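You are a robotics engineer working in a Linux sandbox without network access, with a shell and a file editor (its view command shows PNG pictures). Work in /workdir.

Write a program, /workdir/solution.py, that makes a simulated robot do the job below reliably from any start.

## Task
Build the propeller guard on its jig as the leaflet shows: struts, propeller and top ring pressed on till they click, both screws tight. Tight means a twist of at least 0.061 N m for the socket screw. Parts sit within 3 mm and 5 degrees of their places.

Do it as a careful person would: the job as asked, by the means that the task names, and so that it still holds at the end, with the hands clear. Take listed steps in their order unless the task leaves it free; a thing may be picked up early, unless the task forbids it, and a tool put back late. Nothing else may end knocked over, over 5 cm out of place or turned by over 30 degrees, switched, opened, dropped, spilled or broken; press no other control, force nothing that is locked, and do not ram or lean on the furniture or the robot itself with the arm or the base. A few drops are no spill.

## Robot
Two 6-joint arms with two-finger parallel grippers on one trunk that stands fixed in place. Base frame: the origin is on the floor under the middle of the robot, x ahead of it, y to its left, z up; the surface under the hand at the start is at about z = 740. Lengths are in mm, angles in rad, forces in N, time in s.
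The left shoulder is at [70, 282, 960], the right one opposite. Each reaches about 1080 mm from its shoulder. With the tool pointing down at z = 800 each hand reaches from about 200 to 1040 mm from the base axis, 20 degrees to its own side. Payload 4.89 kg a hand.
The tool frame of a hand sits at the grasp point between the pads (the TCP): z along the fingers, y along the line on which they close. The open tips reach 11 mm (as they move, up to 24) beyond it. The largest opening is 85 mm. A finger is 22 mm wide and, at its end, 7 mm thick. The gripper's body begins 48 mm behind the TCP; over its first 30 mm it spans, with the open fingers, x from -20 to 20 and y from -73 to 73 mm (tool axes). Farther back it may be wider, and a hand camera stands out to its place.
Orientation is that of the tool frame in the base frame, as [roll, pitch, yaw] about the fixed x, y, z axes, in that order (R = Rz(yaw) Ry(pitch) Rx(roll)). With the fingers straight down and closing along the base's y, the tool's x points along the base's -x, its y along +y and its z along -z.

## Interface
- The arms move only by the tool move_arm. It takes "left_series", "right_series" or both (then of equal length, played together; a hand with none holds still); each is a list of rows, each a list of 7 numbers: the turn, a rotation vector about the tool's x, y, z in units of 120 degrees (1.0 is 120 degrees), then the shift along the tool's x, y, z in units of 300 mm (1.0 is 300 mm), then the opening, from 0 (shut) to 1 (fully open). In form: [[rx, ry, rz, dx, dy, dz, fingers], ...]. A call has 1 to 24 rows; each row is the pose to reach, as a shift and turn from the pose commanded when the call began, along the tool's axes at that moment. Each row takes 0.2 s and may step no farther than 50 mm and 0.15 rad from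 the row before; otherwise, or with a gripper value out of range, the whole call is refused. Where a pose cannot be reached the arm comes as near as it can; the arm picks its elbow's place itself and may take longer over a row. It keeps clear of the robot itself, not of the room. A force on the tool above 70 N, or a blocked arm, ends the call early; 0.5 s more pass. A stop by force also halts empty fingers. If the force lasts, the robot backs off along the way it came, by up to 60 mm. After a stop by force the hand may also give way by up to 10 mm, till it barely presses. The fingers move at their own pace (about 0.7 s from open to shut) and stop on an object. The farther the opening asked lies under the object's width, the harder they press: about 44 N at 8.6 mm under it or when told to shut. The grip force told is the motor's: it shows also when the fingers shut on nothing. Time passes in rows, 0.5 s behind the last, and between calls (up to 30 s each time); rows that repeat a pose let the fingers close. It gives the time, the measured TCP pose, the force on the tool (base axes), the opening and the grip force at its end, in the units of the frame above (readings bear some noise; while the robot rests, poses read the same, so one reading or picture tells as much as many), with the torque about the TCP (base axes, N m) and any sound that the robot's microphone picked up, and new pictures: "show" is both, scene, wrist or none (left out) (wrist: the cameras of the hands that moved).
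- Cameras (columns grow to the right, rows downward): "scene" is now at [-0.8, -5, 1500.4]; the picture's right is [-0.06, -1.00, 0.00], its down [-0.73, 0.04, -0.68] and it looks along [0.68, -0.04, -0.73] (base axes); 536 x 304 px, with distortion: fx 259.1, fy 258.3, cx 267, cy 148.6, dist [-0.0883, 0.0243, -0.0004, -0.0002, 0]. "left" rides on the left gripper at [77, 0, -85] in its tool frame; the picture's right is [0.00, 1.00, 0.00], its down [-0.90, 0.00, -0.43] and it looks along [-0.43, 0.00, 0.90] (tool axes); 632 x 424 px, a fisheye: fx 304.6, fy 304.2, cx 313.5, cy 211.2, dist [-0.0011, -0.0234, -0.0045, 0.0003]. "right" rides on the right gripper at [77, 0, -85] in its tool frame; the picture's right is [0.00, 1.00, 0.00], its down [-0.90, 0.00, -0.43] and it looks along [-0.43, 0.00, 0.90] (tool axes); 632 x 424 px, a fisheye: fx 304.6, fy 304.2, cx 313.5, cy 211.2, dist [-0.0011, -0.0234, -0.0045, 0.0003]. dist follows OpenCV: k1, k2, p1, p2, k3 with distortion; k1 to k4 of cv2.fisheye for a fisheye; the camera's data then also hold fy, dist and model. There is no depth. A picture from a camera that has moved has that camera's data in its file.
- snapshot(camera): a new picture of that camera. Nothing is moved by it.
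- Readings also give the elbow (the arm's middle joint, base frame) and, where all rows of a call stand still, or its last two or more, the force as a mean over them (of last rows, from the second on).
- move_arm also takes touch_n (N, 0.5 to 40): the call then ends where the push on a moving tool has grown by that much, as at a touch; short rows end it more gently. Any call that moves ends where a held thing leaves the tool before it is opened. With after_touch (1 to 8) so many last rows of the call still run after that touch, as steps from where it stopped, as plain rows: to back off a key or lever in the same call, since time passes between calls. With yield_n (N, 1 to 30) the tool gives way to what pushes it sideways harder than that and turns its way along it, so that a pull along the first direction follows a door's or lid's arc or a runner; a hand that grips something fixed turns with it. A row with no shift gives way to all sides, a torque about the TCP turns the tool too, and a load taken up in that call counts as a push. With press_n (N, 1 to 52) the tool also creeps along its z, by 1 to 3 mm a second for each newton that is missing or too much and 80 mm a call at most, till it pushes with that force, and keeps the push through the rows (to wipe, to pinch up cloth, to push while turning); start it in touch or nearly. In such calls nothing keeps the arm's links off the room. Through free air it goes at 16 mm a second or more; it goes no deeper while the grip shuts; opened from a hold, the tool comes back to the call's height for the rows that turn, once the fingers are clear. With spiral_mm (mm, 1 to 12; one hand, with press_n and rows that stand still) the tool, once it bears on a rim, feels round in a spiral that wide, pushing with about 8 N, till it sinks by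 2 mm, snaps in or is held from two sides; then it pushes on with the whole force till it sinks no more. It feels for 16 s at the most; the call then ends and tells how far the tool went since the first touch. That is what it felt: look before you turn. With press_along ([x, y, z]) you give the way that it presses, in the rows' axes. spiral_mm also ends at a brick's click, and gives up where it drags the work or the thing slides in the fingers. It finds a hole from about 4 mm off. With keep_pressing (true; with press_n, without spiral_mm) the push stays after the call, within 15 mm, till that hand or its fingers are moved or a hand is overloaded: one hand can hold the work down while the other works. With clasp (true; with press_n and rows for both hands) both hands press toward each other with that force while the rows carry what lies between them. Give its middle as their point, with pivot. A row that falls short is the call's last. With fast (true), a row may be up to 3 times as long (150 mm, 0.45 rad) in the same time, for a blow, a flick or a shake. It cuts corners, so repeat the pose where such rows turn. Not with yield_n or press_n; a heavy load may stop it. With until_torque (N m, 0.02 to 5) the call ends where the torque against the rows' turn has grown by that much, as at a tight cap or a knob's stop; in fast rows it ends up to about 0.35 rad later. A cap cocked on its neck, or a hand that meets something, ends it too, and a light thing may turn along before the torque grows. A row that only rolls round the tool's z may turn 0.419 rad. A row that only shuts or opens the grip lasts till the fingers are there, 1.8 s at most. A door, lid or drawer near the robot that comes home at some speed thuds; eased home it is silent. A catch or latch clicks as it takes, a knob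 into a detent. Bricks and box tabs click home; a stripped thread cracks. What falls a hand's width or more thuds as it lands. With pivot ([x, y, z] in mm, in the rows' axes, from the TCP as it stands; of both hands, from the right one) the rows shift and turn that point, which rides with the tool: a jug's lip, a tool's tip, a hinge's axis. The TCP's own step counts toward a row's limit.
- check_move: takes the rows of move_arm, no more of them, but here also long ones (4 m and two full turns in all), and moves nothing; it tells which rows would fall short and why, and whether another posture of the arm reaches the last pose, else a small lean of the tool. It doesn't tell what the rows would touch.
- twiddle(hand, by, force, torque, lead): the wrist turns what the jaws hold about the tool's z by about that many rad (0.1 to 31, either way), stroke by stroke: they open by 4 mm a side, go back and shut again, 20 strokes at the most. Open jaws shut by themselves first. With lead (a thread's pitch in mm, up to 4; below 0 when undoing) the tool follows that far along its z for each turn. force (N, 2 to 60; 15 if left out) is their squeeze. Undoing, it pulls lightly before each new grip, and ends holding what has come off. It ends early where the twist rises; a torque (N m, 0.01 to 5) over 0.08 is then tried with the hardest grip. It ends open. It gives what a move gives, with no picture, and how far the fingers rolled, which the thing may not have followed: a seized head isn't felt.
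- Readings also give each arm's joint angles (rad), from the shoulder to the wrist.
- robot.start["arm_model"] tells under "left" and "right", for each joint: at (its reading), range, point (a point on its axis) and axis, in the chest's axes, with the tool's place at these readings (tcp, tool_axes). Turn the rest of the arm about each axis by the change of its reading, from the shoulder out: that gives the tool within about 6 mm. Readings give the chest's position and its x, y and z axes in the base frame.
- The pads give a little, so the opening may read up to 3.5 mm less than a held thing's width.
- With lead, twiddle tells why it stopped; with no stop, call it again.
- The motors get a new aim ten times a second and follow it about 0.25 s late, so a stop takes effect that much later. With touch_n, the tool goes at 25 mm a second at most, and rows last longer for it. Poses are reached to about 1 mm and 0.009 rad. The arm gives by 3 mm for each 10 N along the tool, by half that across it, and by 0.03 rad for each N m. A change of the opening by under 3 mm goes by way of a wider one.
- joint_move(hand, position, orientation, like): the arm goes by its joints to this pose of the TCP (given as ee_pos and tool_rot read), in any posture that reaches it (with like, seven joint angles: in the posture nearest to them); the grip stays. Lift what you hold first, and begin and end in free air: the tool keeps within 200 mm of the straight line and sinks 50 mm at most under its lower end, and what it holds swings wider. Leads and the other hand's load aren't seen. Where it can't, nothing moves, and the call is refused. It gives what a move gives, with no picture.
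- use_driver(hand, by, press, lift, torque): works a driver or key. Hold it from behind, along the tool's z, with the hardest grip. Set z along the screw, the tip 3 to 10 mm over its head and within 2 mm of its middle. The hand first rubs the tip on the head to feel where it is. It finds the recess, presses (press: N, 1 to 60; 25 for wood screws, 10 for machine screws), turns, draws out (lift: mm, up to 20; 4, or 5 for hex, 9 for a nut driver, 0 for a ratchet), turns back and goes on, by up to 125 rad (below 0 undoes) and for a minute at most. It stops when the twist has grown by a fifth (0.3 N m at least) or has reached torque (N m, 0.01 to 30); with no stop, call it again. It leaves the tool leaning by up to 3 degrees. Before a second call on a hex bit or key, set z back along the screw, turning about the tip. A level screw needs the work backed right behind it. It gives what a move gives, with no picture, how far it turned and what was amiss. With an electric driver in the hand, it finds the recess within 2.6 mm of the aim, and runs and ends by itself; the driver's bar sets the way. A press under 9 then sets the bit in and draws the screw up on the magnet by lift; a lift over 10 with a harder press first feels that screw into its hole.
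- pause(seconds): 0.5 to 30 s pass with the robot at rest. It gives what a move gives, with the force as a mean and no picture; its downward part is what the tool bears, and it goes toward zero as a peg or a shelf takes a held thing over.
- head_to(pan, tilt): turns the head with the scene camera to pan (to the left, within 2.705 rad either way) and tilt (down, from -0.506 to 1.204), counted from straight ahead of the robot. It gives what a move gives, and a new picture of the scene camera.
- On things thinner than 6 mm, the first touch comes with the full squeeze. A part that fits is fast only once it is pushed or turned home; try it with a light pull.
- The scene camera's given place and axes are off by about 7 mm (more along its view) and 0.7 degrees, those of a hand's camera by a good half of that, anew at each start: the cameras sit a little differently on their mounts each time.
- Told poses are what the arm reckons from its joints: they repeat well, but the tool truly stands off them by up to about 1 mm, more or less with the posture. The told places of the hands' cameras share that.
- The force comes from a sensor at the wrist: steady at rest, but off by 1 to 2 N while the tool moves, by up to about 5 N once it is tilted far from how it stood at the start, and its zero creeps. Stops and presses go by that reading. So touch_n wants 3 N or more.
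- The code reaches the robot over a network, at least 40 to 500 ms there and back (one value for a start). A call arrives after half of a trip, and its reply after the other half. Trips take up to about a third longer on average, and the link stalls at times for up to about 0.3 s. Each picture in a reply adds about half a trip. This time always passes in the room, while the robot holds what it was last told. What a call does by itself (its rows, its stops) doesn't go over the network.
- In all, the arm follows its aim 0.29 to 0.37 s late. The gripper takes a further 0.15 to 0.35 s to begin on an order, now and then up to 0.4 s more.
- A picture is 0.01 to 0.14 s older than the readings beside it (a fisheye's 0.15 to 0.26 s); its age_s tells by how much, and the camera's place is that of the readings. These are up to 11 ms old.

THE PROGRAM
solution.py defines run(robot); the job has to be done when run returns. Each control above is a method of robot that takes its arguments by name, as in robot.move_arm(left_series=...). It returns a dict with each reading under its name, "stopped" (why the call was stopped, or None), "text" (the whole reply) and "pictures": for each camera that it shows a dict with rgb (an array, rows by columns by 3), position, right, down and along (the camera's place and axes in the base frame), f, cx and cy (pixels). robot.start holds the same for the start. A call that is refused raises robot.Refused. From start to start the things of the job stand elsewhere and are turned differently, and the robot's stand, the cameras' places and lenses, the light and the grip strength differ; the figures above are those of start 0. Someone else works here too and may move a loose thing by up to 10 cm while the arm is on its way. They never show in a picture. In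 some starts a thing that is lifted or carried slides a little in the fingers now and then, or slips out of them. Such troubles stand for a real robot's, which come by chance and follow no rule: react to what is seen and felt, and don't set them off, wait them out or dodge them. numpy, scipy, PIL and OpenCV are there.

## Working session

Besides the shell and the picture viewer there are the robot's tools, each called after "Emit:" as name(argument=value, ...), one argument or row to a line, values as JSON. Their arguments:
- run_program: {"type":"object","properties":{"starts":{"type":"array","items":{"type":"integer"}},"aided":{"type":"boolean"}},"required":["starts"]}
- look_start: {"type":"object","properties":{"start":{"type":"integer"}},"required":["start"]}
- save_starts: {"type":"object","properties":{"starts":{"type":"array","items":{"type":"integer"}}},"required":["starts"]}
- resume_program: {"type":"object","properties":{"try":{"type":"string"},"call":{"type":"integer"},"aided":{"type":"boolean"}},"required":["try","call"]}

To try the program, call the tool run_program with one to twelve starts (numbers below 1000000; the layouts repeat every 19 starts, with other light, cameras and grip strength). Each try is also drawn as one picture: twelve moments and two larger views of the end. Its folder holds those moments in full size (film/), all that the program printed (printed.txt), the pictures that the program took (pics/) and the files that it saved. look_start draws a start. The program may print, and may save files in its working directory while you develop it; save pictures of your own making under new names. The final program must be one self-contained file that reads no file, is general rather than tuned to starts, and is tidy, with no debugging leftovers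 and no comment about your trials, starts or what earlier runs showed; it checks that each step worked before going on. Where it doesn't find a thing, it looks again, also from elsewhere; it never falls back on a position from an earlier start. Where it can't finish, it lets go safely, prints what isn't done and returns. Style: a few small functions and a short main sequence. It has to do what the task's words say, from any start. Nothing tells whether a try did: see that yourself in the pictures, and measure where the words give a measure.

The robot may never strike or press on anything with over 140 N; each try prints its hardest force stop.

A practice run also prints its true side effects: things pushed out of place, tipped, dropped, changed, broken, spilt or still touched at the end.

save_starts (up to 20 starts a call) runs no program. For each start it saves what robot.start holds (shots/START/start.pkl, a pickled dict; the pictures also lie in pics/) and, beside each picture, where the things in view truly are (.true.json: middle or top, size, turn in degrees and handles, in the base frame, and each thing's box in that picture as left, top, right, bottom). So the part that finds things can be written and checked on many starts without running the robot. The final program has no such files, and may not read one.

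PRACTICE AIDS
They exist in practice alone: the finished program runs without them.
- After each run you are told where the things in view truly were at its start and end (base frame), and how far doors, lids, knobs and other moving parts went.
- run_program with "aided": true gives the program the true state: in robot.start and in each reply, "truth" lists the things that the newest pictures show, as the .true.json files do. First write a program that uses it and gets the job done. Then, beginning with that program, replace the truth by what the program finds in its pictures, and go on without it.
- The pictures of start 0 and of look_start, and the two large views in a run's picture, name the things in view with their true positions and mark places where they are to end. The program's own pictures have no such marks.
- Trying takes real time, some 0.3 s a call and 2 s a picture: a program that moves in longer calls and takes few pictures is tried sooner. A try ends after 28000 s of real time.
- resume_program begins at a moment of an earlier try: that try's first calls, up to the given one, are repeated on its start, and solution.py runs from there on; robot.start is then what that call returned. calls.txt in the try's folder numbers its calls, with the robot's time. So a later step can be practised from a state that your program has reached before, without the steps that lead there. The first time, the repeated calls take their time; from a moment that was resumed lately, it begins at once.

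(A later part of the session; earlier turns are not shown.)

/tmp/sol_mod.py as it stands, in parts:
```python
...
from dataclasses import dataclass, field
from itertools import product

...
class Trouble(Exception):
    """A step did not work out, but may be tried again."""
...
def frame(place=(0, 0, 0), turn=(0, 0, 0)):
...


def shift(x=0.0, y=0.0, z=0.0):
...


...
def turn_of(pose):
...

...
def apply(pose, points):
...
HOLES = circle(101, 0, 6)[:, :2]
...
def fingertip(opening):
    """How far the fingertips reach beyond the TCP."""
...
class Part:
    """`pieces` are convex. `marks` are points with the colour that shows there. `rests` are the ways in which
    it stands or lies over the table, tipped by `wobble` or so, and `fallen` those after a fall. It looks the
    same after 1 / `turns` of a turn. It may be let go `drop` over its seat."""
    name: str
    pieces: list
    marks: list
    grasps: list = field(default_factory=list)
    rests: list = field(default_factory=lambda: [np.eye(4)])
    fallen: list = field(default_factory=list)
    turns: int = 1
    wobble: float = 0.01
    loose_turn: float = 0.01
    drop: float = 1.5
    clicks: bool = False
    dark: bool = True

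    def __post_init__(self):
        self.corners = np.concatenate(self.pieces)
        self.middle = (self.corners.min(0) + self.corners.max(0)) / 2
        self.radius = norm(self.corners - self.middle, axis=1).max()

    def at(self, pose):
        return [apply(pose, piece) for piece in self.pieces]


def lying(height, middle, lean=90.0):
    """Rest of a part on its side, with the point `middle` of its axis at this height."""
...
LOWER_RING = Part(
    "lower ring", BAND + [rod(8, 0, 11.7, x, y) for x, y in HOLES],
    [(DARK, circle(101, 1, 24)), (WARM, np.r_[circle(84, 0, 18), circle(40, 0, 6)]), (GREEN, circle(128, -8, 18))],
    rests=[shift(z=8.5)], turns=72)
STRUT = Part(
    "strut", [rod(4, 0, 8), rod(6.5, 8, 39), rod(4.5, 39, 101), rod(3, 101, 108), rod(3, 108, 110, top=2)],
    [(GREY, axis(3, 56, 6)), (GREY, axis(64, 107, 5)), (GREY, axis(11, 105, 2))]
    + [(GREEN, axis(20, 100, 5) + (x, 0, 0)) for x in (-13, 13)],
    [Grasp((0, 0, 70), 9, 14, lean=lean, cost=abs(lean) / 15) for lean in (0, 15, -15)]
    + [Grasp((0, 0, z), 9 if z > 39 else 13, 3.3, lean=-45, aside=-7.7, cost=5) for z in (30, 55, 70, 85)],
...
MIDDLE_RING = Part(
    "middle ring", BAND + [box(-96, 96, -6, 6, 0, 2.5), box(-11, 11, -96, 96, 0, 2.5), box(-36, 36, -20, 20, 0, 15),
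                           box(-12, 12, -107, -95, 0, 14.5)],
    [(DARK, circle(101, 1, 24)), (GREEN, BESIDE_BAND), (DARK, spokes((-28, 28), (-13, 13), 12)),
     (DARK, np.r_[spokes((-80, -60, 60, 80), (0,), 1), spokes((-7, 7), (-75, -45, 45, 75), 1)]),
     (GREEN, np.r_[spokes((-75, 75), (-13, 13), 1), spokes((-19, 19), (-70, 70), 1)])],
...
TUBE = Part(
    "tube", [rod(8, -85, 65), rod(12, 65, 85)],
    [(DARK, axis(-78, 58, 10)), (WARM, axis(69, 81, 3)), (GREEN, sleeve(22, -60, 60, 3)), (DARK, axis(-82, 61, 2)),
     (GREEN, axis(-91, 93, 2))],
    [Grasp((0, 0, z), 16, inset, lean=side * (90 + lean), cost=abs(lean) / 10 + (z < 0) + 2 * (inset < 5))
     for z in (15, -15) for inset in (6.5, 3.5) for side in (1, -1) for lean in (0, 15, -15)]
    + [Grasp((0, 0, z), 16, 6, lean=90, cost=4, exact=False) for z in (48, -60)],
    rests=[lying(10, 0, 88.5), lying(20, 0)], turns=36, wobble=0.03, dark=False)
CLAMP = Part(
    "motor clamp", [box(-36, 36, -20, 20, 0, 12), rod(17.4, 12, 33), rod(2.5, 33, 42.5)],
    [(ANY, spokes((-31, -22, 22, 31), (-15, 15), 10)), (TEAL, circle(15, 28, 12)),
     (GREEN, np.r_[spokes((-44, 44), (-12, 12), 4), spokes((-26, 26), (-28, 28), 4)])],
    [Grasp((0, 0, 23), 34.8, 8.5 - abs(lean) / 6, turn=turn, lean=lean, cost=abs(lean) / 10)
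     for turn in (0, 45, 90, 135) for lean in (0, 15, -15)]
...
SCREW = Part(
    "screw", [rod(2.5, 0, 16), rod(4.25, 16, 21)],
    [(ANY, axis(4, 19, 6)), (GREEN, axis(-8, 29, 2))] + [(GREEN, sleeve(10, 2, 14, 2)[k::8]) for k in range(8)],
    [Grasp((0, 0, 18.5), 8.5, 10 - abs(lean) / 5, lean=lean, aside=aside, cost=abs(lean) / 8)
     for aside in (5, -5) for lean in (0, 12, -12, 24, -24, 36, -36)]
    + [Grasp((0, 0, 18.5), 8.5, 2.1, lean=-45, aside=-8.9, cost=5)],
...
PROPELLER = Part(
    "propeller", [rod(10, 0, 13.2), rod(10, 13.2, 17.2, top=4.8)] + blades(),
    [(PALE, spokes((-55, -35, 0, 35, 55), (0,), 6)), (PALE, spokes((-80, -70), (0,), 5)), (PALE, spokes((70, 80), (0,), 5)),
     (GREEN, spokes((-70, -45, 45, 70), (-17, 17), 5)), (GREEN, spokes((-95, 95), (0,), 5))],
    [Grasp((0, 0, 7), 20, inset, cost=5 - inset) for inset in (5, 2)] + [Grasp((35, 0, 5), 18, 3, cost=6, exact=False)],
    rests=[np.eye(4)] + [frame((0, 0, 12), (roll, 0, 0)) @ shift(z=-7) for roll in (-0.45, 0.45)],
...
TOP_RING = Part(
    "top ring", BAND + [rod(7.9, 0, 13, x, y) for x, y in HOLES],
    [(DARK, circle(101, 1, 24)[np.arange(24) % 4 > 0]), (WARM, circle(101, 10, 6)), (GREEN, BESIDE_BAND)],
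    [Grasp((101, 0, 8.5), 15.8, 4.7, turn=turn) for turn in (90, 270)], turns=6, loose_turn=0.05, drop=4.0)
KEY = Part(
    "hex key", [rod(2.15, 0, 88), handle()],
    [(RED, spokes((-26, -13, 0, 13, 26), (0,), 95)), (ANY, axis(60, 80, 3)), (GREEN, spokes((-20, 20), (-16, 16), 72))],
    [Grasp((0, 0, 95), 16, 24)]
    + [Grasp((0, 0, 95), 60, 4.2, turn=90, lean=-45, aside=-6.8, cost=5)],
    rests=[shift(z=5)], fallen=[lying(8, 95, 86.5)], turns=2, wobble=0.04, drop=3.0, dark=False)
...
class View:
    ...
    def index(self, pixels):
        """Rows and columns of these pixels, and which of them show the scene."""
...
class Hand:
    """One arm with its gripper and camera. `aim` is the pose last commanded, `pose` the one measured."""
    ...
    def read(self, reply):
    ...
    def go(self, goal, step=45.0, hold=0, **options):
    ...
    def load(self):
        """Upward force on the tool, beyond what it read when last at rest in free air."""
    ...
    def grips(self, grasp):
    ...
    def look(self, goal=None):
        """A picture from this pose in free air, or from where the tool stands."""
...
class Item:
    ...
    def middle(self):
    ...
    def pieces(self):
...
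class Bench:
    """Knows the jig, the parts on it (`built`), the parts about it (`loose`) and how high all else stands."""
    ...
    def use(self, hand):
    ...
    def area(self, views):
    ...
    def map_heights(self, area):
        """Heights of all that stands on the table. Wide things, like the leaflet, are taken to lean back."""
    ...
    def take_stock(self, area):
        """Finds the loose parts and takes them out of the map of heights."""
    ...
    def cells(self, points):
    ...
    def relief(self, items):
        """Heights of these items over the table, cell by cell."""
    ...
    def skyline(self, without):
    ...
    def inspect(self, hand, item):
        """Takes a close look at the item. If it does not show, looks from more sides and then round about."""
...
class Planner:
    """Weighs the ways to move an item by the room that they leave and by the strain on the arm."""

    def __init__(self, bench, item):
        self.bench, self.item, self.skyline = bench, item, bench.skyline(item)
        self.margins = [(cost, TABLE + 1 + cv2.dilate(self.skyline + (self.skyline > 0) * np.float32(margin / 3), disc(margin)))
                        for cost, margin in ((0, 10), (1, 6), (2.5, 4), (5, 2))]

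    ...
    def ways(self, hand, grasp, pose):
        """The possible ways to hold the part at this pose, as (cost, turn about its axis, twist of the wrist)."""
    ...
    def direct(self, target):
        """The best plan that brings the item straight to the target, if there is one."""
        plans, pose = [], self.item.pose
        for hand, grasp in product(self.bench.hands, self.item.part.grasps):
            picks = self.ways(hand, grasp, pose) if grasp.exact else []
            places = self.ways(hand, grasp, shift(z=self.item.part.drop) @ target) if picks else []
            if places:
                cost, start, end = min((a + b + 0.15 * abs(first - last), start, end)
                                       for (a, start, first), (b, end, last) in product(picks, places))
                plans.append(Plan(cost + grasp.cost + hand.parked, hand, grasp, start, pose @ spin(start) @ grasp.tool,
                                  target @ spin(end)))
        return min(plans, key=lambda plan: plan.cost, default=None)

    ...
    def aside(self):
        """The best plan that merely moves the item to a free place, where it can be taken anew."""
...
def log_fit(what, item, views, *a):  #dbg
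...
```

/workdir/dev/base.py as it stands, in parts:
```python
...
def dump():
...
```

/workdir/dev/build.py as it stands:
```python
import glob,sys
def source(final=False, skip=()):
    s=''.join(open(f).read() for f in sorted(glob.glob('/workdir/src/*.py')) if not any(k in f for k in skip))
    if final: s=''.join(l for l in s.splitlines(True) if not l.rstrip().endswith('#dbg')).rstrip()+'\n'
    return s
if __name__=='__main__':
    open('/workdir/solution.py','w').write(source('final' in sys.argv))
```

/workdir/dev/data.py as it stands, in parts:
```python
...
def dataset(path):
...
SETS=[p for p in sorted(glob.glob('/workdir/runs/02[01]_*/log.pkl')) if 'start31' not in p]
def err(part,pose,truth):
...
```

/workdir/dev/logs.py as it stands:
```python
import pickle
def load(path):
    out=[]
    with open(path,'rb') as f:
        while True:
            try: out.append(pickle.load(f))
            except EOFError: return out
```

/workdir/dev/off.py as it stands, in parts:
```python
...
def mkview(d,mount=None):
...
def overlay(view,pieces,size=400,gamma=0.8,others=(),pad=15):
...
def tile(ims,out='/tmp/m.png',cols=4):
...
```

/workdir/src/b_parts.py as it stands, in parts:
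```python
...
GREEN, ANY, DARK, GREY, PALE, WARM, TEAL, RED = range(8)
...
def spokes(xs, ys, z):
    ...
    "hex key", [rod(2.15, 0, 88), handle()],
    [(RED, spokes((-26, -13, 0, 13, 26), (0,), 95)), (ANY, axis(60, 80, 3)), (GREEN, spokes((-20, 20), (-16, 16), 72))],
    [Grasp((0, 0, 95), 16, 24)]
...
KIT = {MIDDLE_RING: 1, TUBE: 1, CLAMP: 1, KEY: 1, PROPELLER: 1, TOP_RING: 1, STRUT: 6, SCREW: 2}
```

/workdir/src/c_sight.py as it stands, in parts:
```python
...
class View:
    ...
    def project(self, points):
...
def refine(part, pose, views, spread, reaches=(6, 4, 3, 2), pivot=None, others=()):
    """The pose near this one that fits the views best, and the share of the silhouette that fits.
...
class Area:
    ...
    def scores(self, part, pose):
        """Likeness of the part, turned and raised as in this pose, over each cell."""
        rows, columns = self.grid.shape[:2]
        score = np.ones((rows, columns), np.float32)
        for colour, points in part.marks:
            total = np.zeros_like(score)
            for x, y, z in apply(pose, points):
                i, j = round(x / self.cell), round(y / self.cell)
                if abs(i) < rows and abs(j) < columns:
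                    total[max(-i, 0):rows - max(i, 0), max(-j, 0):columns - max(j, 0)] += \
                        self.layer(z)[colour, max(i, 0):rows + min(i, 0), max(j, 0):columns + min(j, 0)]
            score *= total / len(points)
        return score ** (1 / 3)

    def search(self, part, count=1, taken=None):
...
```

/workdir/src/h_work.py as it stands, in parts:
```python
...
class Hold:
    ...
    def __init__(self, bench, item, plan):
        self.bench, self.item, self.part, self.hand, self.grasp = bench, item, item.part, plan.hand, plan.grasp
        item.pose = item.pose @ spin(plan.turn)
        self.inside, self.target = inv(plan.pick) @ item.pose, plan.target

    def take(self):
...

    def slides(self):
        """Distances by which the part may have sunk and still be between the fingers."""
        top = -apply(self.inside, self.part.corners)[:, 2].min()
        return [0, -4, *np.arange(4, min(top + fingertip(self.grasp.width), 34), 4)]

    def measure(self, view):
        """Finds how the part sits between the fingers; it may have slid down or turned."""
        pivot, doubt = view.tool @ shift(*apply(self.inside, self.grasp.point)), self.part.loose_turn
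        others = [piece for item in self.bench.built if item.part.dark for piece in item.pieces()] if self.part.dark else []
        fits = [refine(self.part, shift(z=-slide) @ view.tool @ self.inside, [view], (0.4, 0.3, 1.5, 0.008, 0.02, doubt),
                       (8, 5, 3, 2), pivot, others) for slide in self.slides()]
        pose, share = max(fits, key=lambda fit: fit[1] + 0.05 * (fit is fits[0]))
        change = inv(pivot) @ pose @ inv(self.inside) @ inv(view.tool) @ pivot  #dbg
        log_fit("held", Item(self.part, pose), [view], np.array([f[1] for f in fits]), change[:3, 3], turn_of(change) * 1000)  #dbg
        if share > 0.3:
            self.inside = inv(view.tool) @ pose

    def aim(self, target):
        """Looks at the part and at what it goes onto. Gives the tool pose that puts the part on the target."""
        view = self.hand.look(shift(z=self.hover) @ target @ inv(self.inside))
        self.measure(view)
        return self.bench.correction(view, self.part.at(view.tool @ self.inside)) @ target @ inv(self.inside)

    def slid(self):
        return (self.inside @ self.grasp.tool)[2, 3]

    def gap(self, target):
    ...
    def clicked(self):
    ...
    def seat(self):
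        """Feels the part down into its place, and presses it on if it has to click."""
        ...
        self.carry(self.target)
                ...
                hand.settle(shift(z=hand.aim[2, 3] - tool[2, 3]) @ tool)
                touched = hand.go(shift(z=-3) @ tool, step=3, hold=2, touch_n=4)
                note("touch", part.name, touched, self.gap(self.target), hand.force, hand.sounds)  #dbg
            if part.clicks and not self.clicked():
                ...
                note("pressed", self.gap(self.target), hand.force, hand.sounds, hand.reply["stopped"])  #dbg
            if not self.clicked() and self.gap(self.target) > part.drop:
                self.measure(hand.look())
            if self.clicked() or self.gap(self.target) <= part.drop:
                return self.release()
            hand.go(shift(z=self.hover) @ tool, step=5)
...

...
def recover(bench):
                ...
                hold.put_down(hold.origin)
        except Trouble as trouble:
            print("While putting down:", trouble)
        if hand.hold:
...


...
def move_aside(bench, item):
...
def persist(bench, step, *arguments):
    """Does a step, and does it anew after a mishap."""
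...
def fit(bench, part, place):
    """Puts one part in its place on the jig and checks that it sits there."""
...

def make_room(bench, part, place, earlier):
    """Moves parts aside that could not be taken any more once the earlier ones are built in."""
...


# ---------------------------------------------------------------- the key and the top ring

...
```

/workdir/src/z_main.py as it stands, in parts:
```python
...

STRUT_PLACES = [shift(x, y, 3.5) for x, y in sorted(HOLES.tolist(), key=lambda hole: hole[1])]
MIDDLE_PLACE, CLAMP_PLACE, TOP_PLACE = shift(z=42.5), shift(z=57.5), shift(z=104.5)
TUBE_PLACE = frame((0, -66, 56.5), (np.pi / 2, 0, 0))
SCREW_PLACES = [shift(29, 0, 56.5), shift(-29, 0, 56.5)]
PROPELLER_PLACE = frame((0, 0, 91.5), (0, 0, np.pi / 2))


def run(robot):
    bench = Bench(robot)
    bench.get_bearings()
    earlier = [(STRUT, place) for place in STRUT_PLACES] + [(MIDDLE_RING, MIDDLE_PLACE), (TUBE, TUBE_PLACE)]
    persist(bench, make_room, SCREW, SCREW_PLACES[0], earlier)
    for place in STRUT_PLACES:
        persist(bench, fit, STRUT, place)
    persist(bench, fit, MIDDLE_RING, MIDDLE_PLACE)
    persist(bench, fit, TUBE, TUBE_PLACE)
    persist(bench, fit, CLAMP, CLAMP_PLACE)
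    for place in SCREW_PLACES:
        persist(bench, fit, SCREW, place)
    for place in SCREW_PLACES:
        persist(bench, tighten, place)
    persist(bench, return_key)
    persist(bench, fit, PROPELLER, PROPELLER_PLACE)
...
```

```bash
cd /workdir && for s in 22 23; do cut -c1-210 runs/025_start$s/notes.txt | grep -v "cradle" | sed -n '/middle ring/,$p' | head -32; echo; done
```

```text
[64] inspect middle ring [735.15 184.23 748.07] 0.18 0.83 2
[64] plan middle ring left 1.37 0.18 0.0
[65] take middle ring [735.6 184.5 748.4] 0.9 [0.42 0.29 0.31]
[65] grip middle ring 72.0 [-0.3 -0.6 -0.5] [-0.1  -0.27 -0.09]
[66] held middle ring [ 763.6 -100.4  881.3] [0.9 0.9 0.9 0.9] [0.09 0.34 0.09] [-2.77  1.01  1.51]
[66] anchor lower ring [762.5 -99.9 754.3] 0.95 [-1.23  0.32 -0.01] [0.03 0.3  2.45]
[66] touch middle ring True 0.21 [-0.7 -0.1 -0.7] 
[68] shows middle ring [ 762.4 -100.2  798.8] 0.71 [-1.4   0.04  0.33] [-1.27 -2.13  2.46]
[70] inspect tube [622.48 -67.12 750.11] 88.43 0.81 2
[70] TROUBLE there is no room to take the tube
[88] inspect tube [623.91 -66.82 749.67] 88.47 0.83 2
[88] TROUBLE there is no room to take the tube
[108] inspect failed tube [ 847.46 -558.56  749.49]
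[110] inspect tube [623.76 -66.69 749.72] 88.44 0.82 2
[110] TROUBLE there is no room to take the tube

[68] inspect middle ring [669.38 382.2  748.09] 0.08 0.83 2
[68] plan middle ring left 0.3 0.08 0.0
[69] take middle ring [669.9 381.7 748.3] 0.86 [ 0.53 -0.51  0.25]
[69] grip middle ring 72.0 [-0.8  0.4  1.8] [ 0.   -0.37 -0.25]
[70] held middle ring [663.8  50.5 878.5] [0.86 0.86 0.87 0.87] [-0.04  0.24  2.78] [-0.24  2.03  0.31]
[70] anchor lower ring [662.9  51.3 754.4] 0.95 [-0.34  0.79  0.01] [0.06 0.11 0.05]
[70] touch middle ring True 0.52 [-0.9  0.5  0.7] 
[72] shows middle ring [663.4  51.2 799. ] 0.7 [0.1  0.71 0.5 ] [ 0.96  0.47 -3.81]
[74] inspect tube [487.6   70.98 759.94] 90.13 0.67 2
[74] plan tube left 1.15 0.32 0.0
[75] take tube [487.8  70.6 759.9] 0.83 [ 0.16 -0.42 -0.09]
[75] grip tube 15.6 [-1.7  0.1  1.3] [ 0.18  0.02 -0.37]
[76] held tube [663.5 -16.  831.8] [0.72 0.72 0.65 0.6  0.28 0.27] [-0.29  0.02 -1.83] [-0.21  8.25  3.21]
[76] anchor middle ring [663.6  50.9 798.9] 0.9 [0.29 0.41 0.35] [-0.44  0.59 -2.73]
[76] touch tube True 2.39 [-1.2 -0.2  2.5] 
[77] held tube [663.1 -15.  808.7] [0.83 0.77 0.77 0.52 0.48 0.35] [-0.04  0.06 -1.28] [-0.18 -4.87 -1.4 ]
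[78] held tube [663.7 -16.1 829.7] [0.72 0.72 0.76 0.63 0.41 0.34 0.31] [-0.01 -0.13  0.14] [ 0.07 -2.19  2.02]
[78] anchor middle ring [663.5  50.8 798.8] 0.9 [0.22 0.29 0.34] [-0.41  0.35 -3.22]
[78] touch tube True 3.46 [-2.2  0.   2.3] 
[79] held tube [663.9 -15.1 809.5] [0.91 0.85 0.93 0.83 0.43 0.28 0.24] [ 0.03  0.08 -0.91] [-0.13 -9.08 -1.18]
[80] held tube [662.4 -14.8 832.7] [0.69 0.79 0.68 0.55 0.59 0.36 0.34] [ 0.2  -0.39 -1.94] [ -0.77 -17.36   5.47]
[80] anchor middle ring [663.6  50.8 798.7] 0.9 [0.37 0.31 0.25] [-0.3   0.31 -1.63]
[80] touch tube True 11.48 [-2.1  0.2  0. ] 
[81] held tube [664.4 -15.6 815.9] [0.9  0.86 0.88 0.79 0.61 0.57 0.3  0.38] [0.08 0.16 0.79] [  0.08 -12.16  -0.62]
[82] held tube [663.  -15.5 830.4] [0.74 0.72 0.72 0.62 0.58 0.55 0.36 0.37] [ 0.04 -0.15 -0.2 ] [-0.02 -1.94  1.56]
[82] anchor middle ring [663.9  50.9 798.8] 0.97 [0.6  0.4  0.28] [-0.14  0.61 -0.09]
[82] touch tube True 10.67 [-2.4  0.1 -0.3] 
[83] held tube [664.  -13.6 816.7] [0.89 0.88 0.85 0.78 0.52 0.47 0.46 0.38] [-0.06  0.14 -0.6 ] [-0.08 -1.04 -1.25]
[84] held tube [662.6 -15.6 830.7] [0.84 0.75 0.71 0.54 0.51 0.5  0.34 0.31 0.25] [ 0.09 -0.24 -0.36] [-0.05 -0.76  2.63]
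[84] anchor middle ring [663.7  50.8 798.9] 0.95 [0.44 0.3  0.41] [-0.14  0.48  0.78]
[84] touch tube True 9.4 [-1.   0.3  1.3] 
[85] held tube [663.4 -15.9 811.3] [0.82 0.78 0.79 0.9  0.53 0.49 0.5  0.39 0.36] [-0.25  0.48  2.88] [-2.92 20.34 -5.26]
```

```bash
cd /workdir/dev && python pics.py 025_start21 47 49 92 93 94 83 crop
```

```text
(no output)
```

View /tmp/m.png

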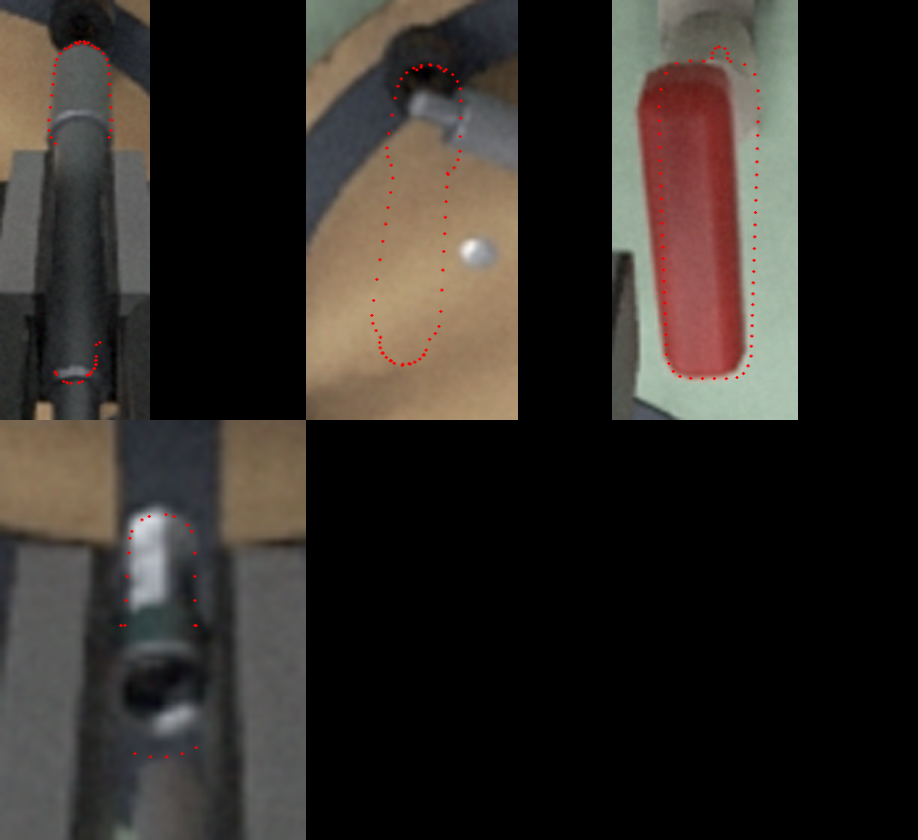

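```bash
cd /workdir/dev && python - <<'EOF'
from off import *
L=load('/workdir/runs/025_start21/log.pkl'); F=load('/workdir/runs/025_start21/fits.pkl')
ims=[]
for f in F:
    if f[1]=='hex key' and f[0]=='identify': print(f[3],apply(f[2],KEY.middle).round(1),np.degrees(turn_of(f[2])),f[4])
f=[f for f in F if f[1]=='hex key' and 92 in f[3]][0]
T=shift(735,-322,745)
for k in (92,93,94):
    v=mkview(L[k]); ims+=[overlay(v,KEY.at(f[2]),400,pad=30)]
for k in (92,93,94):
    v=mkview(L[k]); ims+=[overlay(v,KEY.at(T),400,pad=30)]
print([t for t in L[92]['truth'] if 'key' in t['name']])
tile(ims,cols=3)
EOF
```

```text
[15, 25, 14] [ 735.6 -323.3  795.9] [-3.23 -1.07 89.93] (np.float32(0.94473505), np.float64(0.6273886918833728))
[25, 15, 4] [ 744.8 -346.1  796.5] [ 3.12 -0.49 97.61] (np.float32(0.662396), np.float64(0.2254171754171754))
[4, 14, 2] [ 729.8 -297.   796.7] [ 1.87  0.81 99.49] (np.float32(0.6354165), np.float64(0.28269349697921126))
[92, 93] [ 739.5 -322.1  795.8] [-1.8  -0.71 87.26] (np.float32(0.9386077), np.float64(0.37855618776671407))
[93, 92] [ 733.6 -296.5  796.2] [ -1.29  -0.54 102.64] (np.float32(0.8238831), np.float64(0.22756410256410256))
[92, 93] [ 731.8 -347.6  796.2] [ 0.17  0.3  74.62] (np.float32(0.6679709), np.float64(0.18967874231032125))
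[92, 93] [ 715.1 -349.4  744.3] [50.22 91.4  98.34] (np.float32(0.74288917), np.float64(0.1149892421706909))
[93, 92] [ 786.1 -296.6  745.2] [ 86.02 -43.26 -42.09] (np.float32(0.74288917), np.float64(0.19210742669224445))
[92, 93] [ 810.9 -348.9  743.4] [ 76.37 -78.14 -63.3 ] (np.float32(0.63440454), np.float64(0.2774906689635372))
[92, 93] [ 720.6 -347.   742.8] [64.83 65.52 70.2 ] (np.float32(0.63440454), np.float64(0.2176759410801964))
[93, 92] [ 716.2 -297.1  744.4] [70.26 69.1  70.51] (np.float32(0.595152), np.float64(0.1937296121783255))
[93, 92] [ 801.7 -302.   746.8] [ 63.48 -69.26 -69.44] (np.float32(0.595152), np.float64(0.14073275862068965))
[95, 96] [ 739.6 -321.9  796.1] [-0.03  0.14 87.44] (np.float32(0.93832624), np.float64(0.32539118065433853))
[96, 95] [ 733.4 -294.1  796.7] [ -0.92  -2.08 107.09] (np.float32(0.82414764), np.float64(0.14935064935064934))
[95, 96] [ 731.7 -347.   796.3] [-0.81  0.23 69.37] (np.float32(0.79165906), np.float64(0.14944210718858605))
[96, 95] [ 720.4 -294.7  742.1] [84.67 41.55 38.13] (np.float32(0.74365556), np.float64(0.14175627240143368))
[95, 96] [ 783.1 -351.7  746.1] [  45.6   -94.14 -100.82] (np.float32(0.74365556), np.float64(0.16860701231893865))
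[95, 96] [ 807.3 -349.2  744.1] [ 72.9  -76.21 -64.71] (np.float32(0.62196517), np.float64(0.24858052901260214))
[95, 96] [ 718.2 -347.   743.2] [66.02 66.6  71.75] (np.float32(0.62196517), np.float64(0.19896007650011954))
[96, 95] [ 721.3 -296.6  745.9] [73.45 60.54 60.29] (np.float32(0.5986634), np.float64(0.12541002811621368))
[96, 95] [ 805.5 -305.3  743.4] [ 71.2  -57.59 -82.52] (np.float32(0.5986634), np.float64(0.12345679012345678))
[98, 99] [ 739.4 -321.9  795.9] [-0.3   1.03 87.04] (np.float32(0.93848866), np.float64(0.327965367965368))
[99, 98] [ 732.6 -295.7  796.8] [ -1.54   0.18 107.86] (np.float32(0.8241711), np.float64(0.19211634137007272))
[98, 99] [ 732.2 -347.6  796.7] [-0.86 -0.16 71.8 ] (np.float32(0.760957), np.float64(0.15501986276634164))
[99, 98] [ 719.5 -296.7  743.4] [80.89 45.31 39.03] (np.float32(0.74774355), np.float64(0.1544998777207141))
[98, 99] [ 783.9 -351.4  746.7] [ 38.5  -94.27 -96.84] (np.float32(0.74774355), np.float64(0.17261904761904762))
[99, 98] [ 721.6 -295.2  744.9] [74.58 59.22 61.05] (np.float32(0.63088536), np.float64(0.14354066985645933))
[99, 98] [ 804.  -310.2  746.1] [ 63.09 -65.48 -80.07] (np.float32(0.63088536), np.float64(0.1215104319717896))
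[98, 99] [ 807.2 -349.6  744.2] [ 74.95 -76.03 -64.93] (np.float32(0.6156377), np.float64(0.24446623704118803))
[98, 99] [ 717.9 -347.   743.5] [66.39 66.86 70.4 ] (np.float32(0.6156377), np.float64(0.19026656884323795))
[{'name': 'red hex key', 'centre': [735.0, -322.0, 797.0], 'size': [60.0, 16.0, 103.0], 'yaw': -90.0, 'tilt': 1, 'foot_top_z': [745.0, 848.0]}]
```

View /tmp/m.png

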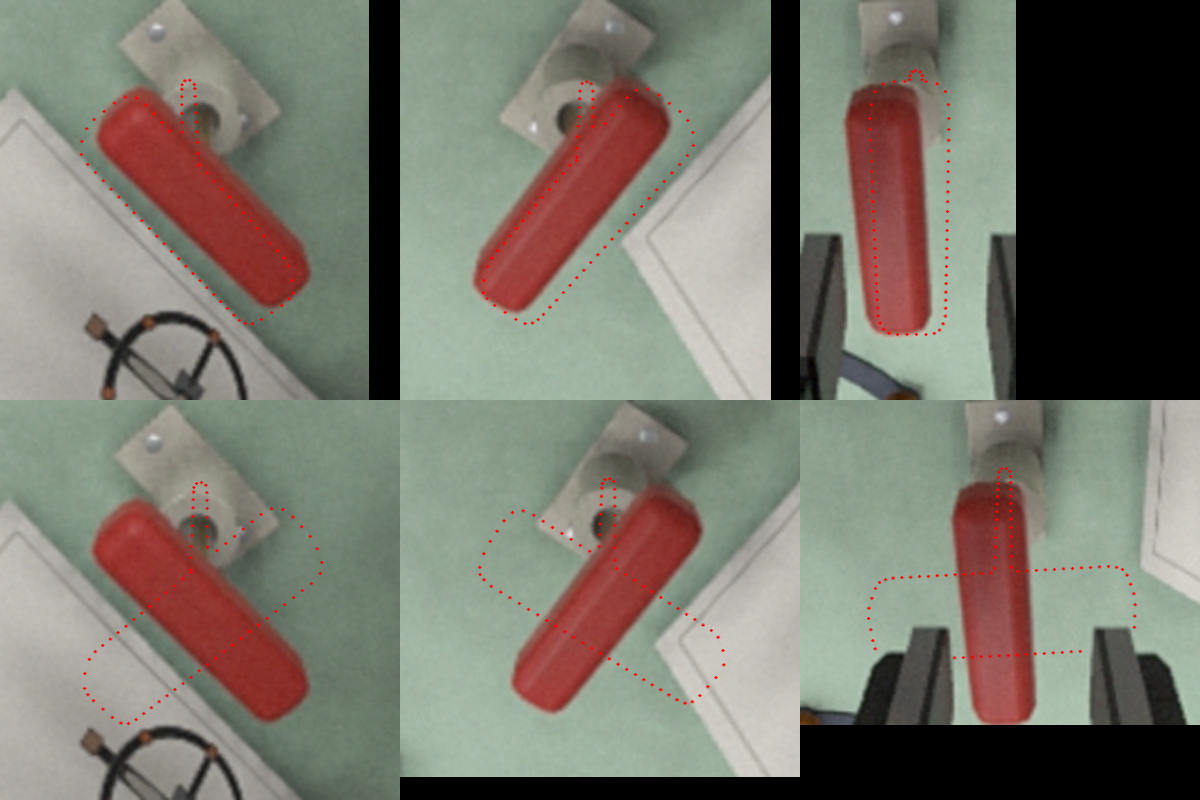

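```bash
cd /workdir && python - <<'EOF'
def sub(f,a,b,n=1):
    s=open(f).read(); assert s.count(a)>=1,(f,a); open(f,'w').write(s.replace(a,b,n))
sub('src/b_parts.py','(RED, spokes((-26, -13, 0, 13, 26), (0,), 95))','(RED, spokes((-28, -14, 0, 14, 28), (-7, 7), 95))')
sub('src/c_sight.py','        return score ** (1 / 3)\n','        return score ** (1 / 3) * 0.9 + cv2.GaussianBlur(score, (0, 0), 1.5) ** (1 / 3) * 0.1\n')
EOF
cd dev; cat > t13.py <<'EOF'
from off import *
import glob,os; os.chdir('/tmp')
PARTS={p.name:p for p in KIT}
cases=[]
for r in sorted(glob.glob('/workdir/runs/02[3-9]_*')):
    L=load(r+'/log.pkl'); F=load(r+'/fits.pkl'); first=False
    for f in F:
        if f[0]=='take': first=True
        if f[0]=='held' and first:
            first=False; d=L[f[3][0]]; part=PARTS[f[1]]; got=inv(d['pose'])@f[2]
            ch=frame(f[4][1],f[4][2]/1000)
            best=None
            for g in part.grasps:
                ins=inv(g.tool); pv=shift(*apply(ins,g.point)); e=norm((pv@ch@inv(pv)@ins-got)[:3]*(30,30,30,1))
                if best is None or e<best[0]: best=(e,g)
            cases.append((r[-11:],f[3][0],part,best[1],mkview(d),best[0]))
    del L
import pickle
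def trial(part,g,v,spread,slides):
    ins=inv(g.tool); pivot=v.tool@shift(*apply(ins,g.point)); o=[]
    for s in slides:
        p,sh=refine(part,shift(z=-s)@v.tool@ins,[v],spread,(6,4,3,2),pivot)
        c=inv(pivot)@p@inv(ins)@inv(v.tool)@pivot; o.append((sh,c[:3,3],turn_of(c)*1000))
    return o
for r,k,part,g,v,e in cases:
    o=trial(part,g,v,(0.15,0.15,0.6,0.002,0.002,part.loose_turn/2),(0,3,6,9,12,15,18,21,24))
    print(r,k,part.name[:6],'%.1f'%e,o[0][1].round(1),o[0][2].round(0),' '.join('%.0f:%d'%(x[1][2],100*x[0]) for x in o))
EOF
python t13.py
```

```text
023_start20 29 strut 0.0 [ 0.  -0.   0.8] [ 0. -0.  0.] 1:74 2:61 6:35 9:27 13:44 15:37 18:19 21:13 24:23
023_start20 42 strut 0.0 [-0.   0.1  0.3] [ 0. -1. -0.] 0:80 3:50 5:37 9:29 12:37 15:28 18:17 21:23 24:15
023_start20 48 strut 0.0 [-0.   0.1 -0.1] [-0.  0. -0.] -0:84 2:42 6:40 9:37 12:30 14:32 18:23 21:22 24:16
023_start20 54 strut 0.0 [-0.  -0.  -0.1] [-0. -0. -0.] -0:20 3:28 6:16 9:29 13:27 15:58 19:80 19:72 23:50
024_start21 29 strut 0.0 [ 0.  -0.1 -0.2] [-0.  0. -0.] -0:79 2:60 5:46 9:36 12:39 14:29 18:22 21:27 24:24
024_start21 35 strut 0.0 [-0.  -0.1 -0.2] [ 0. -0.  0.] -0:76 2:51 5:46 9:39 12:36 14:28 18:22 21:22 24:15
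024_start21 41 strut 0.0 [-0.1  0.  -0.7] [-0. -1. -0.] -1:68 2:30 5:47 9:31 13:31 15:30 18:23 21:22 24:19
024_start21 47 strut 0.0 [-0. -0. -0.] [ 0. -0.  0.] -0:75 3:40 6:54 9:40 13:50 14:42 18:27 21:20 24:29
024_start21 53 strut 0.0 [ 0.  -0.1  0.2] [ 0. -0.  0.] 0:84 1:52 6:34 9:26 13:33 15:33 17:29 21:30 24:25
024_start21 59 strut 0.0 [-0.  -0.1 -0.4] [-0.  0.  0.] -0:89 2:59 5:46 9:32 12:50 14:42 18:22 21:26 24:26
024_start21 65 middle 0.0 [ 0.2 -0.   0.4] [-1.  2. -0.] 0:89 0:88 0:88 5:19 12:7 14:6 19:6 20:6 24:4
024_start21 71 tube 0.0 [ 0.3  0.  -0.6] [-0.  0.  3.] -1:68 1:58 5:41 8:39 11:32 14:35 17:15 21:20 24:16
024_start21 84 tube 0.0 [ 0.1  0.1 -0.4] [0. 0. 4.] -0:70 1:58 5:34 8:54 11:38 14:23 17:18 21:21 24:17
024_start21 97 tube 0.0 [ 0.2  0.1 -0.5] [0. 0. 2.] -1:79 1:62 5:33 8:44 11:37 14:24 17:16 21:19 24:15
024_start21 110 tube 0.0 [ 0.2  0.1 -0.6] [0. 0. 2.] -1:77 1:64 5:42 8:44 11:34 14:26 17:16 21:18 24:17
024_start21 123 tube 0.0 [ 0.3  0.1 -1. ] [0. 1. 3.] -1:68 1:44 5:47 8:43 11:36 15:27 17:16 21:19 24:11
024_start21 136 tube 0.0 [ 0.2  0.1 -0.8] [0. 0. 3.] -1:65 1:50 5:39 8:46 11:38 14:28 17:20 20:18 24:18
025_start21 29 strut 0.0 [-0.   0.2 -0.6] [ 0.  0. -0.] -1:65 2:36 5:33 9:35 13:38 15:27 18:27 21:26 24:22
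025_start21 35 strut 0.0 [-0.   0.1  0. ] [-0. -1. -0.] 0:66 3:27 6:50 8:36 13:33 15:43 17:28 21:21 24:24
025_start21 41 strut 0.0 [-0.1  0.2 -0.4] [-0. -1. -0.] -0:40 2:15 5:24 9:26 12:15 14:16 18:8 21:18 24:13
025_start21 47 strut 0.0 [-0.   0.2  0. ] [-1. -0. -0.] 0:64 2:32 6:39 9:20 13:35 15:22 18:23 21:13 24:18
025_start21 53 strut 0.0 [-0.1  0.1 -0.8] [ 1. -1. -0.] -1:68 2:25 5:42 9:32 13:49 15:35 18:22 21:18 24:28
025_start21 59 strut 0.0 [-0.   0.2 -0.2] [-0. -0. -0.] -0:71 2:39 5:33 9:23 12:26 15:35 18:18 21:22 24:25
025_start21 65 middle 0.0 [0.2 0.4 0.5] [-4.  1. -2.] 1:88 1:89 1:88 2:36 11:7 15:7 18:8 20:8 23:5
025_start21 71 tube 0.0 [ 0.3  0.4 -0.6] [-0.  0.  3.] -1:70 1:54 5:28 9:43 11:40 14:39 17:33 20:26 23:14
025_start21 77 motor  0.0 [0.1 0.2 0.2] [-1.  0. -1.] 0:71 1:66 5:36 8:19 12:10 16:24 19:43 21:52 23:53
025_start21 83 screw 0.0 [-0.   0.1 -0.1] [-0. -0. -0.] -0:50 3:22 6:9 9:19 12:26 15:16 18:18 21:14 24:30
025_start21 89 screw 0.0 [0.  0.1 0.2] [-0. -0. -0.] 0:36 3:21 6:28 8:19 12:14 15:9 18:19 21:14 24:14
025_start22 29 strut 0.0 [-0.   0.2  0.1] [ 0. -1. -0.] 0:81 1:63 6:38 9:29 13:58 15:39 17:32 21:25 24:25
025_start22 35 strut 0.0 [-0.   0.1 -0.1] [ 0. -1. -0.] -0:68 2:28 6:48 9:35 13:42 15:36 18:16 21:21 24:14
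025_start22 41 strut 0.0 [-0.   0.2 -0.3] [ 0. -0. -0.] -0:68 2:27 5:38 9:24 12:38 14:31 18:14 21:14 24:13
025_start22 47 strut 0.0 [-0.   0.  -0.3] [-1. -0. -0.] -0:68 2:38 5:40 10:42 12:40 15:39 18:38 21:30 24:23
025_start22 53 strut 0.0 [-0.1  0.  -0.6] [ 0. -0. -0.] -1:65 1:43 6:36 9:37 13:33 15:31 18:22 21:23 24:14
025_start22 59 strut 0.0 [-0.1  0.1 -0.5] [-0. -1. -0.] -1:54 3:34 6:27 9:31 13:39 15:31 18:31 21:22 24:23
025_start22 65 middle 0.0 [0.1 0.3 0.1] [-3.  1.  2.] 0:89 0:89 0:89 8:11 11:11 15:6 18:8 20:8 24:4
025_start23 29 strut 0.0 [-0.1  0.1 -0.4] [ 0. -1. -0.] -0:71 2:28 5:49 9:30 13:36 15:36 18:21 21:21 24:20
025_start23 35 strut 0.0 [-0.   0.  -0.6] [0. 0. 0.] -1:68 3:33 5:40 9:25 13:45 15:48 18:16 21:20 24:21
025_start23 41 strut 0.0 [-0.   0.1 -0.1] [-0.  0. -0.] -0:75 2:33 5:31 9:20 13:22 14:17 18:16 21:14 24:15
025_start23 49 strut 0.0 [-0.   0.2  0.1] [ 0. -1. -0.] 0:77 2:46 6:43 9:19 13:29 15:25 18:18 21:16 24:20
025_start23 57 strut 0.0 [ 0.   0.1 -0.1] [ 1.  0. -0.] -0:76 2:45 6:29 9:17 12:21 14:25 18:18 21:22 24:24
025_start23 63 strut 0.0 [0.  0.2 0.2] [-0. -0. -0.] 0:74 2:46 5:31 9:23 12:30 15:27 18:15 21:15 24:15
025_start23 69 middle 0.0 [0.  0.2 2.7] [-0.  0.  0.] 3:84 3:84 3:85 3:85 11:9 15:11 17:7 22:7 23:8
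025_start23 75 tube 0.0 [-0.1  0.  -0.3] [-0.  0.  1.] -0:61 2:64 5:53 8:33 12:32 15:27 18:21 21:19 24:13
025_start23 88 tube 0.0 [-0.   0.1 -0.3] [-0.  0.  0.] -0:54 2:56 5:53 8:33 12:21 15:17 18:18 21:18 24:17
025_start23 101 tube 0.0 [-0.   0.1 -0.3] [-0.  0.  1.] -0:58 2:61 5:46 9:26 12:21 15:21 18:20 21:17 24:14
```

```bash
cd /workdir && python - <<'EOF'
def sub(f,a,b,n=1):
    s=open(f).read(); assert s.count(a)>=1,(f,a); open(f,'w').write(s.replace(a,b,n))
def between(f,a,b,new):
    s=open(f).read(); i=s.index(a); j=s.index(b,i) if b else len(s); open(f,'w').write(s[:i]+new+s[j:])
H='src/h_work.py'
sub(H,'''        self.inside, self.target = inv(plan.pick) @ item.pose, plan.target
''','''        self.inside = self.as_taken = inv(plan.pick) @ item.pose
        self.target = plan.target
''')
between(H,'    def slides(self):','    def aim(self','''    def measure(self, view):
        """Finds how the part sits between the fingers; it may have slid down or swung round."""
        part, start = self.part, view.tool @ self.as_taken
        if not self.hand.grips(self.grasp):
            raise Trouble(f"the {part.name} has slipped out")
        pivot = view.tool @ shift(*apply(self.as_taken, self.grasp.point))
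        longest = min(fingertip(self.grasp.width) - apply(self.as_taken, part.corners)[:, 2].min(), 34)
        firm = (0.2, 0.4, 0.6, 0.002, 0.002, part.loose_turn)
        fits = [refine(part, shift(z=-slide) @ start, [view], firm, pivot=pivot) for slide in np.arange(0, longest, 2.5)]
        pose, share = max(fits, key=lambda fit: fit[1] + 0.1 * (fit is fits[0]))
        swung, better = refine(part, pose, [view], (1, 0.5, 3, 0.02, 0.1, 0.1), (14, 9, 6, 4, 3, 2), pivot)
        if better > share + 0.3:
            pose, share = swung, better
        change = inv(pivot) @ pose @ inv(start) @ pivot  #dbg
        log_fit("held", Item(part, pose), [view], share, fits[0][1], better, change[:3, 3], turn_of(change) * 1000)  #dbg
        if share > 0.3:
            self.inside = inv(view.tool) @ pose

''')
sub(H,'''        return (self.inside @ self.grasp.tool)[2, 3]
''','''        return (self.inside - self.as_taken)[2, 3]
''')
sub(H,'''                touched = hand.go(shift(z=-3) @ tool, step=3, hold=2, touch_n=4)
''','''                touched = hand.go(shift(z=-3 - self.slid()) @ tool, step=3, hold=2, touch_n=4)
''')
sub(H,'''            if not self.clicked() and self.gap(self.target) > part.drop:
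                self.measure(hand.look())
            if self.clicked() or self.gap(self.target) <= part.drop:
''','''            if not part.clicks and self.gap(self.target) > part.drop:
                self.measure(hand.look())
            if self.clicked() if part.clicks else self.gap(self.target) <= part.drop:
''')
between(H,'def make_room(','# ---------------------------------------------------------------- the key','''def make_room(bench):
    """Moves the parts aside that could hardly be taken any more once those before them are built in."""
    for item in [item for item in bench.loose if item.part is not KEY and norm(item.middle() - bench.jig[:3, 3]) < 260]:
        earlier = list(takewhile(lambda step: step[0] is not item.part, STEPS))
        now = Planner(bench, item).aside()
        later = Planner(bench, item, [Item(part, bench.jig @ place) for part, place in earlier]).aside()
        if now and (not later or later.cost > now.cost + 3) and bench.inspect(now.hand, item):
            move_aside(bench, item)


''')
sub('src/a_geometry.py','from itertools import product','from itertools import product, takewhile')
sub('src/g_plan.py','''    def __init__(self, bench, item):
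        self.bench, self.item, self.skyline = bench, item, bench.skyline(item)
''','''    def __init__(self, bench, item, coming=()):
        self.bench, self.item, self.skyline = bench, item, np.maximum(bench.skyline(item), bench.relief(coming))
''')
sub('src/b_parts.py','''    rests=[lying(10, 0, 88.5), lying(20, 0)], turns=36, wobble=0.03, dark=False)''','''    rests=[lying(10, 0, 88.5), lying(20, 0)], turns=36, wobble=0.03, drop=3.5, dark=False)''')
sub('src/b_parts.py','''    drop: float = 1.5''','''    drop: float = 2.5''')
sub('src/g_plan.py','''self.ways(hand, grasp, shift(z=self.item.part.drop) @ target)''','''self.ways(hand, grasp, shift(z=self.item.part.drop - 1) @ target)''')
between('src/z_main.py','STRUT_PLACES',None,'''STRUT_PLACES = [shift(x, y, 3.5) for x, y in sorted(HOLES.tolist(), key=lambda hole: hole[1])]
SCREW_PLACES = [shift(29, 0, 56.5), shift(-29, 0, 56.5)]
STEPS = ([(STRUT, place) for place in STRUT_PLACES]
         + [(MIDDLE_RING, shift(z=42.5)), (TUBE, frame((0, -66, 56.5), (np.pi / 2, 0, 0))), (CLAMP, shift(z=57.5))]
         + [(SCREW, place) for place in SCREW_PLACES]
         + [(PROPELLER, frame((0, 0, 91.5), (0, 0, np.pi / 2))), (TOP_RING, shift(z=104.5))])


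def run(robot):
    bench = Bench(robot)
    fittings = [(f"fit the {part.name}", fit, part, place) for part, place in STEPS]
    tasks = [("find the parts", Bench.get_bearings), ("make room", make_room), *fittings[:-2],
             *[("tighten the screw", tighten, place) for place in SCREW_PLACES], ("put the key back", return_key),
             *fittings[-2:], ("press the top ring on", press_top_ring)]
    try:
        while tasks:
            persist(bench, *tasks[0][1:])
            tasks.pop(0)
    except Hopeless as reason:
        print(f"Giving up, as {reason}. Not done:", ", ".join(task[0] for task in tasks))
    bench.use(None)
''')
sub(H,'''        except Trouble as trouble:
            print("Trying again:", trouble)''','''        except (Trouble, bench.robot.Refused) as trouble:
            print("Trying again:", trouble)''')
EOF
python dev/build.py; cd dev; cat > t6.py <<'EOF'
from data import *
import sol_mod as S, os
os.chdir('/tmp')
def mkbench(views,c):
    b=Bench.__new__(Bench); b.hands=[]
    for n in ('left','right'):
        h=Hand.__new__(Hand); h.name=n; h.side=1 if n=='left' else -1; h.shoulder=np.array([60.,420*h.side,960]); h.parked=True; b.hands.append(h)
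    b.jig=shift(*c,748.5); b.built=[Item(LOWER_RING,b.jig)]; b.loose=[]; A=b.area(views); b.map_heights(A); b.take_stock(A); return b
if __name__=='__main__':
  for p in SETS+['/workdir/runs/025_start22/log.pkl']:
    views,c,truth=dataset(p); views=views[:26]; t=time.time(); b=mkbench(views,c)
    print(p[-20:-8],'t%.0f'%(time.time()-t),'errs',[int(err(i.part,i.pose,truth)) for i in b.loose]); out=[]; t=time.time()
    for item in [item for item in b.loose if item.part is not KEY and norm(item.middle() - b.jig[:3, 3]) < 260]:
        earlier = list(takewhile(lambda step: step[0] is not item.part, STEPS))
        now = Planner(b, item).aside(); later = Planner(b, item, [Item(part, b.jig @ place) for part, place in earlier]).aside()
        out.append('%s %s/%s'%(item.part.name[:5],now and round(now.cost,1),later and round(later.cost,1)))
    print('  ',' | '.join(out),'t%.0f'%(time.time()-t))
EOF
python t6.py
```

```text
/020_start20 t23 errs [3, 0, 0, 1, 0, 0, 0, 0, 0, 0, 0, 0, 0, 1]
   tube 1.1/2.1 | motor 1.0/1.0 | strut 1.0/1.0 | screw 1.1/3.3 | screw 1.0/1.0 t2
/021_start19 t21 errs [3, 0, 0, 1, 0, 0, 0, 0, 1, 0, 0, 0, 1, 0]
   tube 1.1/2.1 | strut 1.0/1.0 | screw 1.0/1.0 | screw 1.0/1.0 t2
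/021_start21 t22 errs [3, 2, 1, 1, 1, 1, 0, 0, 0, 0, 0, 0, 0, 1]
   tube 1.1/2.6 | motor 1.0/1.0 | strut 1.0/1.0 | screw 1.0/6.0 | screw 1.0/1.0 t2
/021_start24 t21 errs [3, 0, 1, 1, 0, 1, 1, 0, 0, 0, 0, 0, 0, 0]
   middl 1.1/1.1 | tube None/None | motor 1.0/1.0 | strut 1.0/1.0 | screw 1.0/1.0 t2
/021_start27 t21 errs [3, 7, 0, 2, 0, 1, 0, 0, 0, 0, 0, 0, 0, 1]
   tube 1.2/1.2 | strut 1.0/1.0 | screw 1.0/None | screw 1.0/1.0 t2
/021_start34 t22 errs [3, 1, 1, 2, 0, 0, 0, 0, 1, 1, 1, 1, 0, 0]
   tube None/None | strut 1.0/1.0 | screw 1.0/1.0 | screw 1.0/1.0 t2
/021_start36 t22 errs [2, 1, 0, 2, 1, 1, 0, 0, 0, 0, 0, 0, 1, 249]
   tube 1.1/1.1 | motor 1.0/1.0 | strut 1.0/1.0 | screw 1.0/1.0 t1
/025_start22 t22 errs [3, 8, 0, 1, 1, 0, 0, 1, 0, 1, 1, 1, 1, 0]
   tube 5.9/8.8 | motor 1.0/1.0 | strut 1.0/1.0 | screw 1.0/1.0 t1
```

```bash
cd /workdir/dev && cat > t14.py <<'EOF'
from t6 import *
ims=[]
for p in ['/workdir/runs/021_start24/log.pkl','/workdir/runs/021_start34/log.pkl','/workdir/runs/025_start22/log.pkl']:
    views,c,truth=dataset(p); views=views[:26]; b=mkbench(views,c)
    it=[i for i in b.loose if i.part is TUBE][0]; m=it.middle()
    print(m-[*c,0],[np.array(t['centre'])-[*c,0] for t in truth if 'tube' in t['name']], it.pose[:3,2])
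    v=min((v for v in views if v.index(v.project(m[None]))[2][0]),key=lambda v:norm(v.pose[:3,3]-m))
    ims.append(overlay(v,it.pieces(),440,pad=50))
    i,j=b.cells(m[None])[0]; H=b.skyline(it)[i-55:i+55,j-55:j+55]; R=b.relief([it])[i-55:i+55,j-55:j+55]
    im=np.dstack([np.clip(H*6+(H>0)*50,0,255)]*2+[(R>0)*255]).astype(np.uint8)[::-1,::-1]
    ims.append(cv2.resize(im,None,fx=4,fy=4,interpolation=0))
    pickle.dump((b.heights,b.table,b.grid,[(i.part.name,i.pose) for i in b.loose],c),open('/tmp/bench_%s.pkl'%p[-10:-8],'wb'))
tile(ims[::2]+ims[1::2],cols=3)
EOF
python t14.py
```

```text
[-195.49  -12.08  750.23] [array([-196.,  -12.,  750.])] [-0.01 -1.    0.02]Traceback (most recent call last):
  File "/workdir/dev/t14.py", line 11, in <module>
    ims.append(cv2.resize(im,None,fx=4,fy=4,interpolation=0))
               ~~~~~~~~~~^^^^^^^^^^^^^^^^^^^^^^^^^^^^^^^^^^^
cv2.error: OpenCV(4.12.0) /io/opencv/modules/imgproc/src/resize.cpp:4208: error: (-215:Assertion failed) !ssize.empty() in function 'resize'
```

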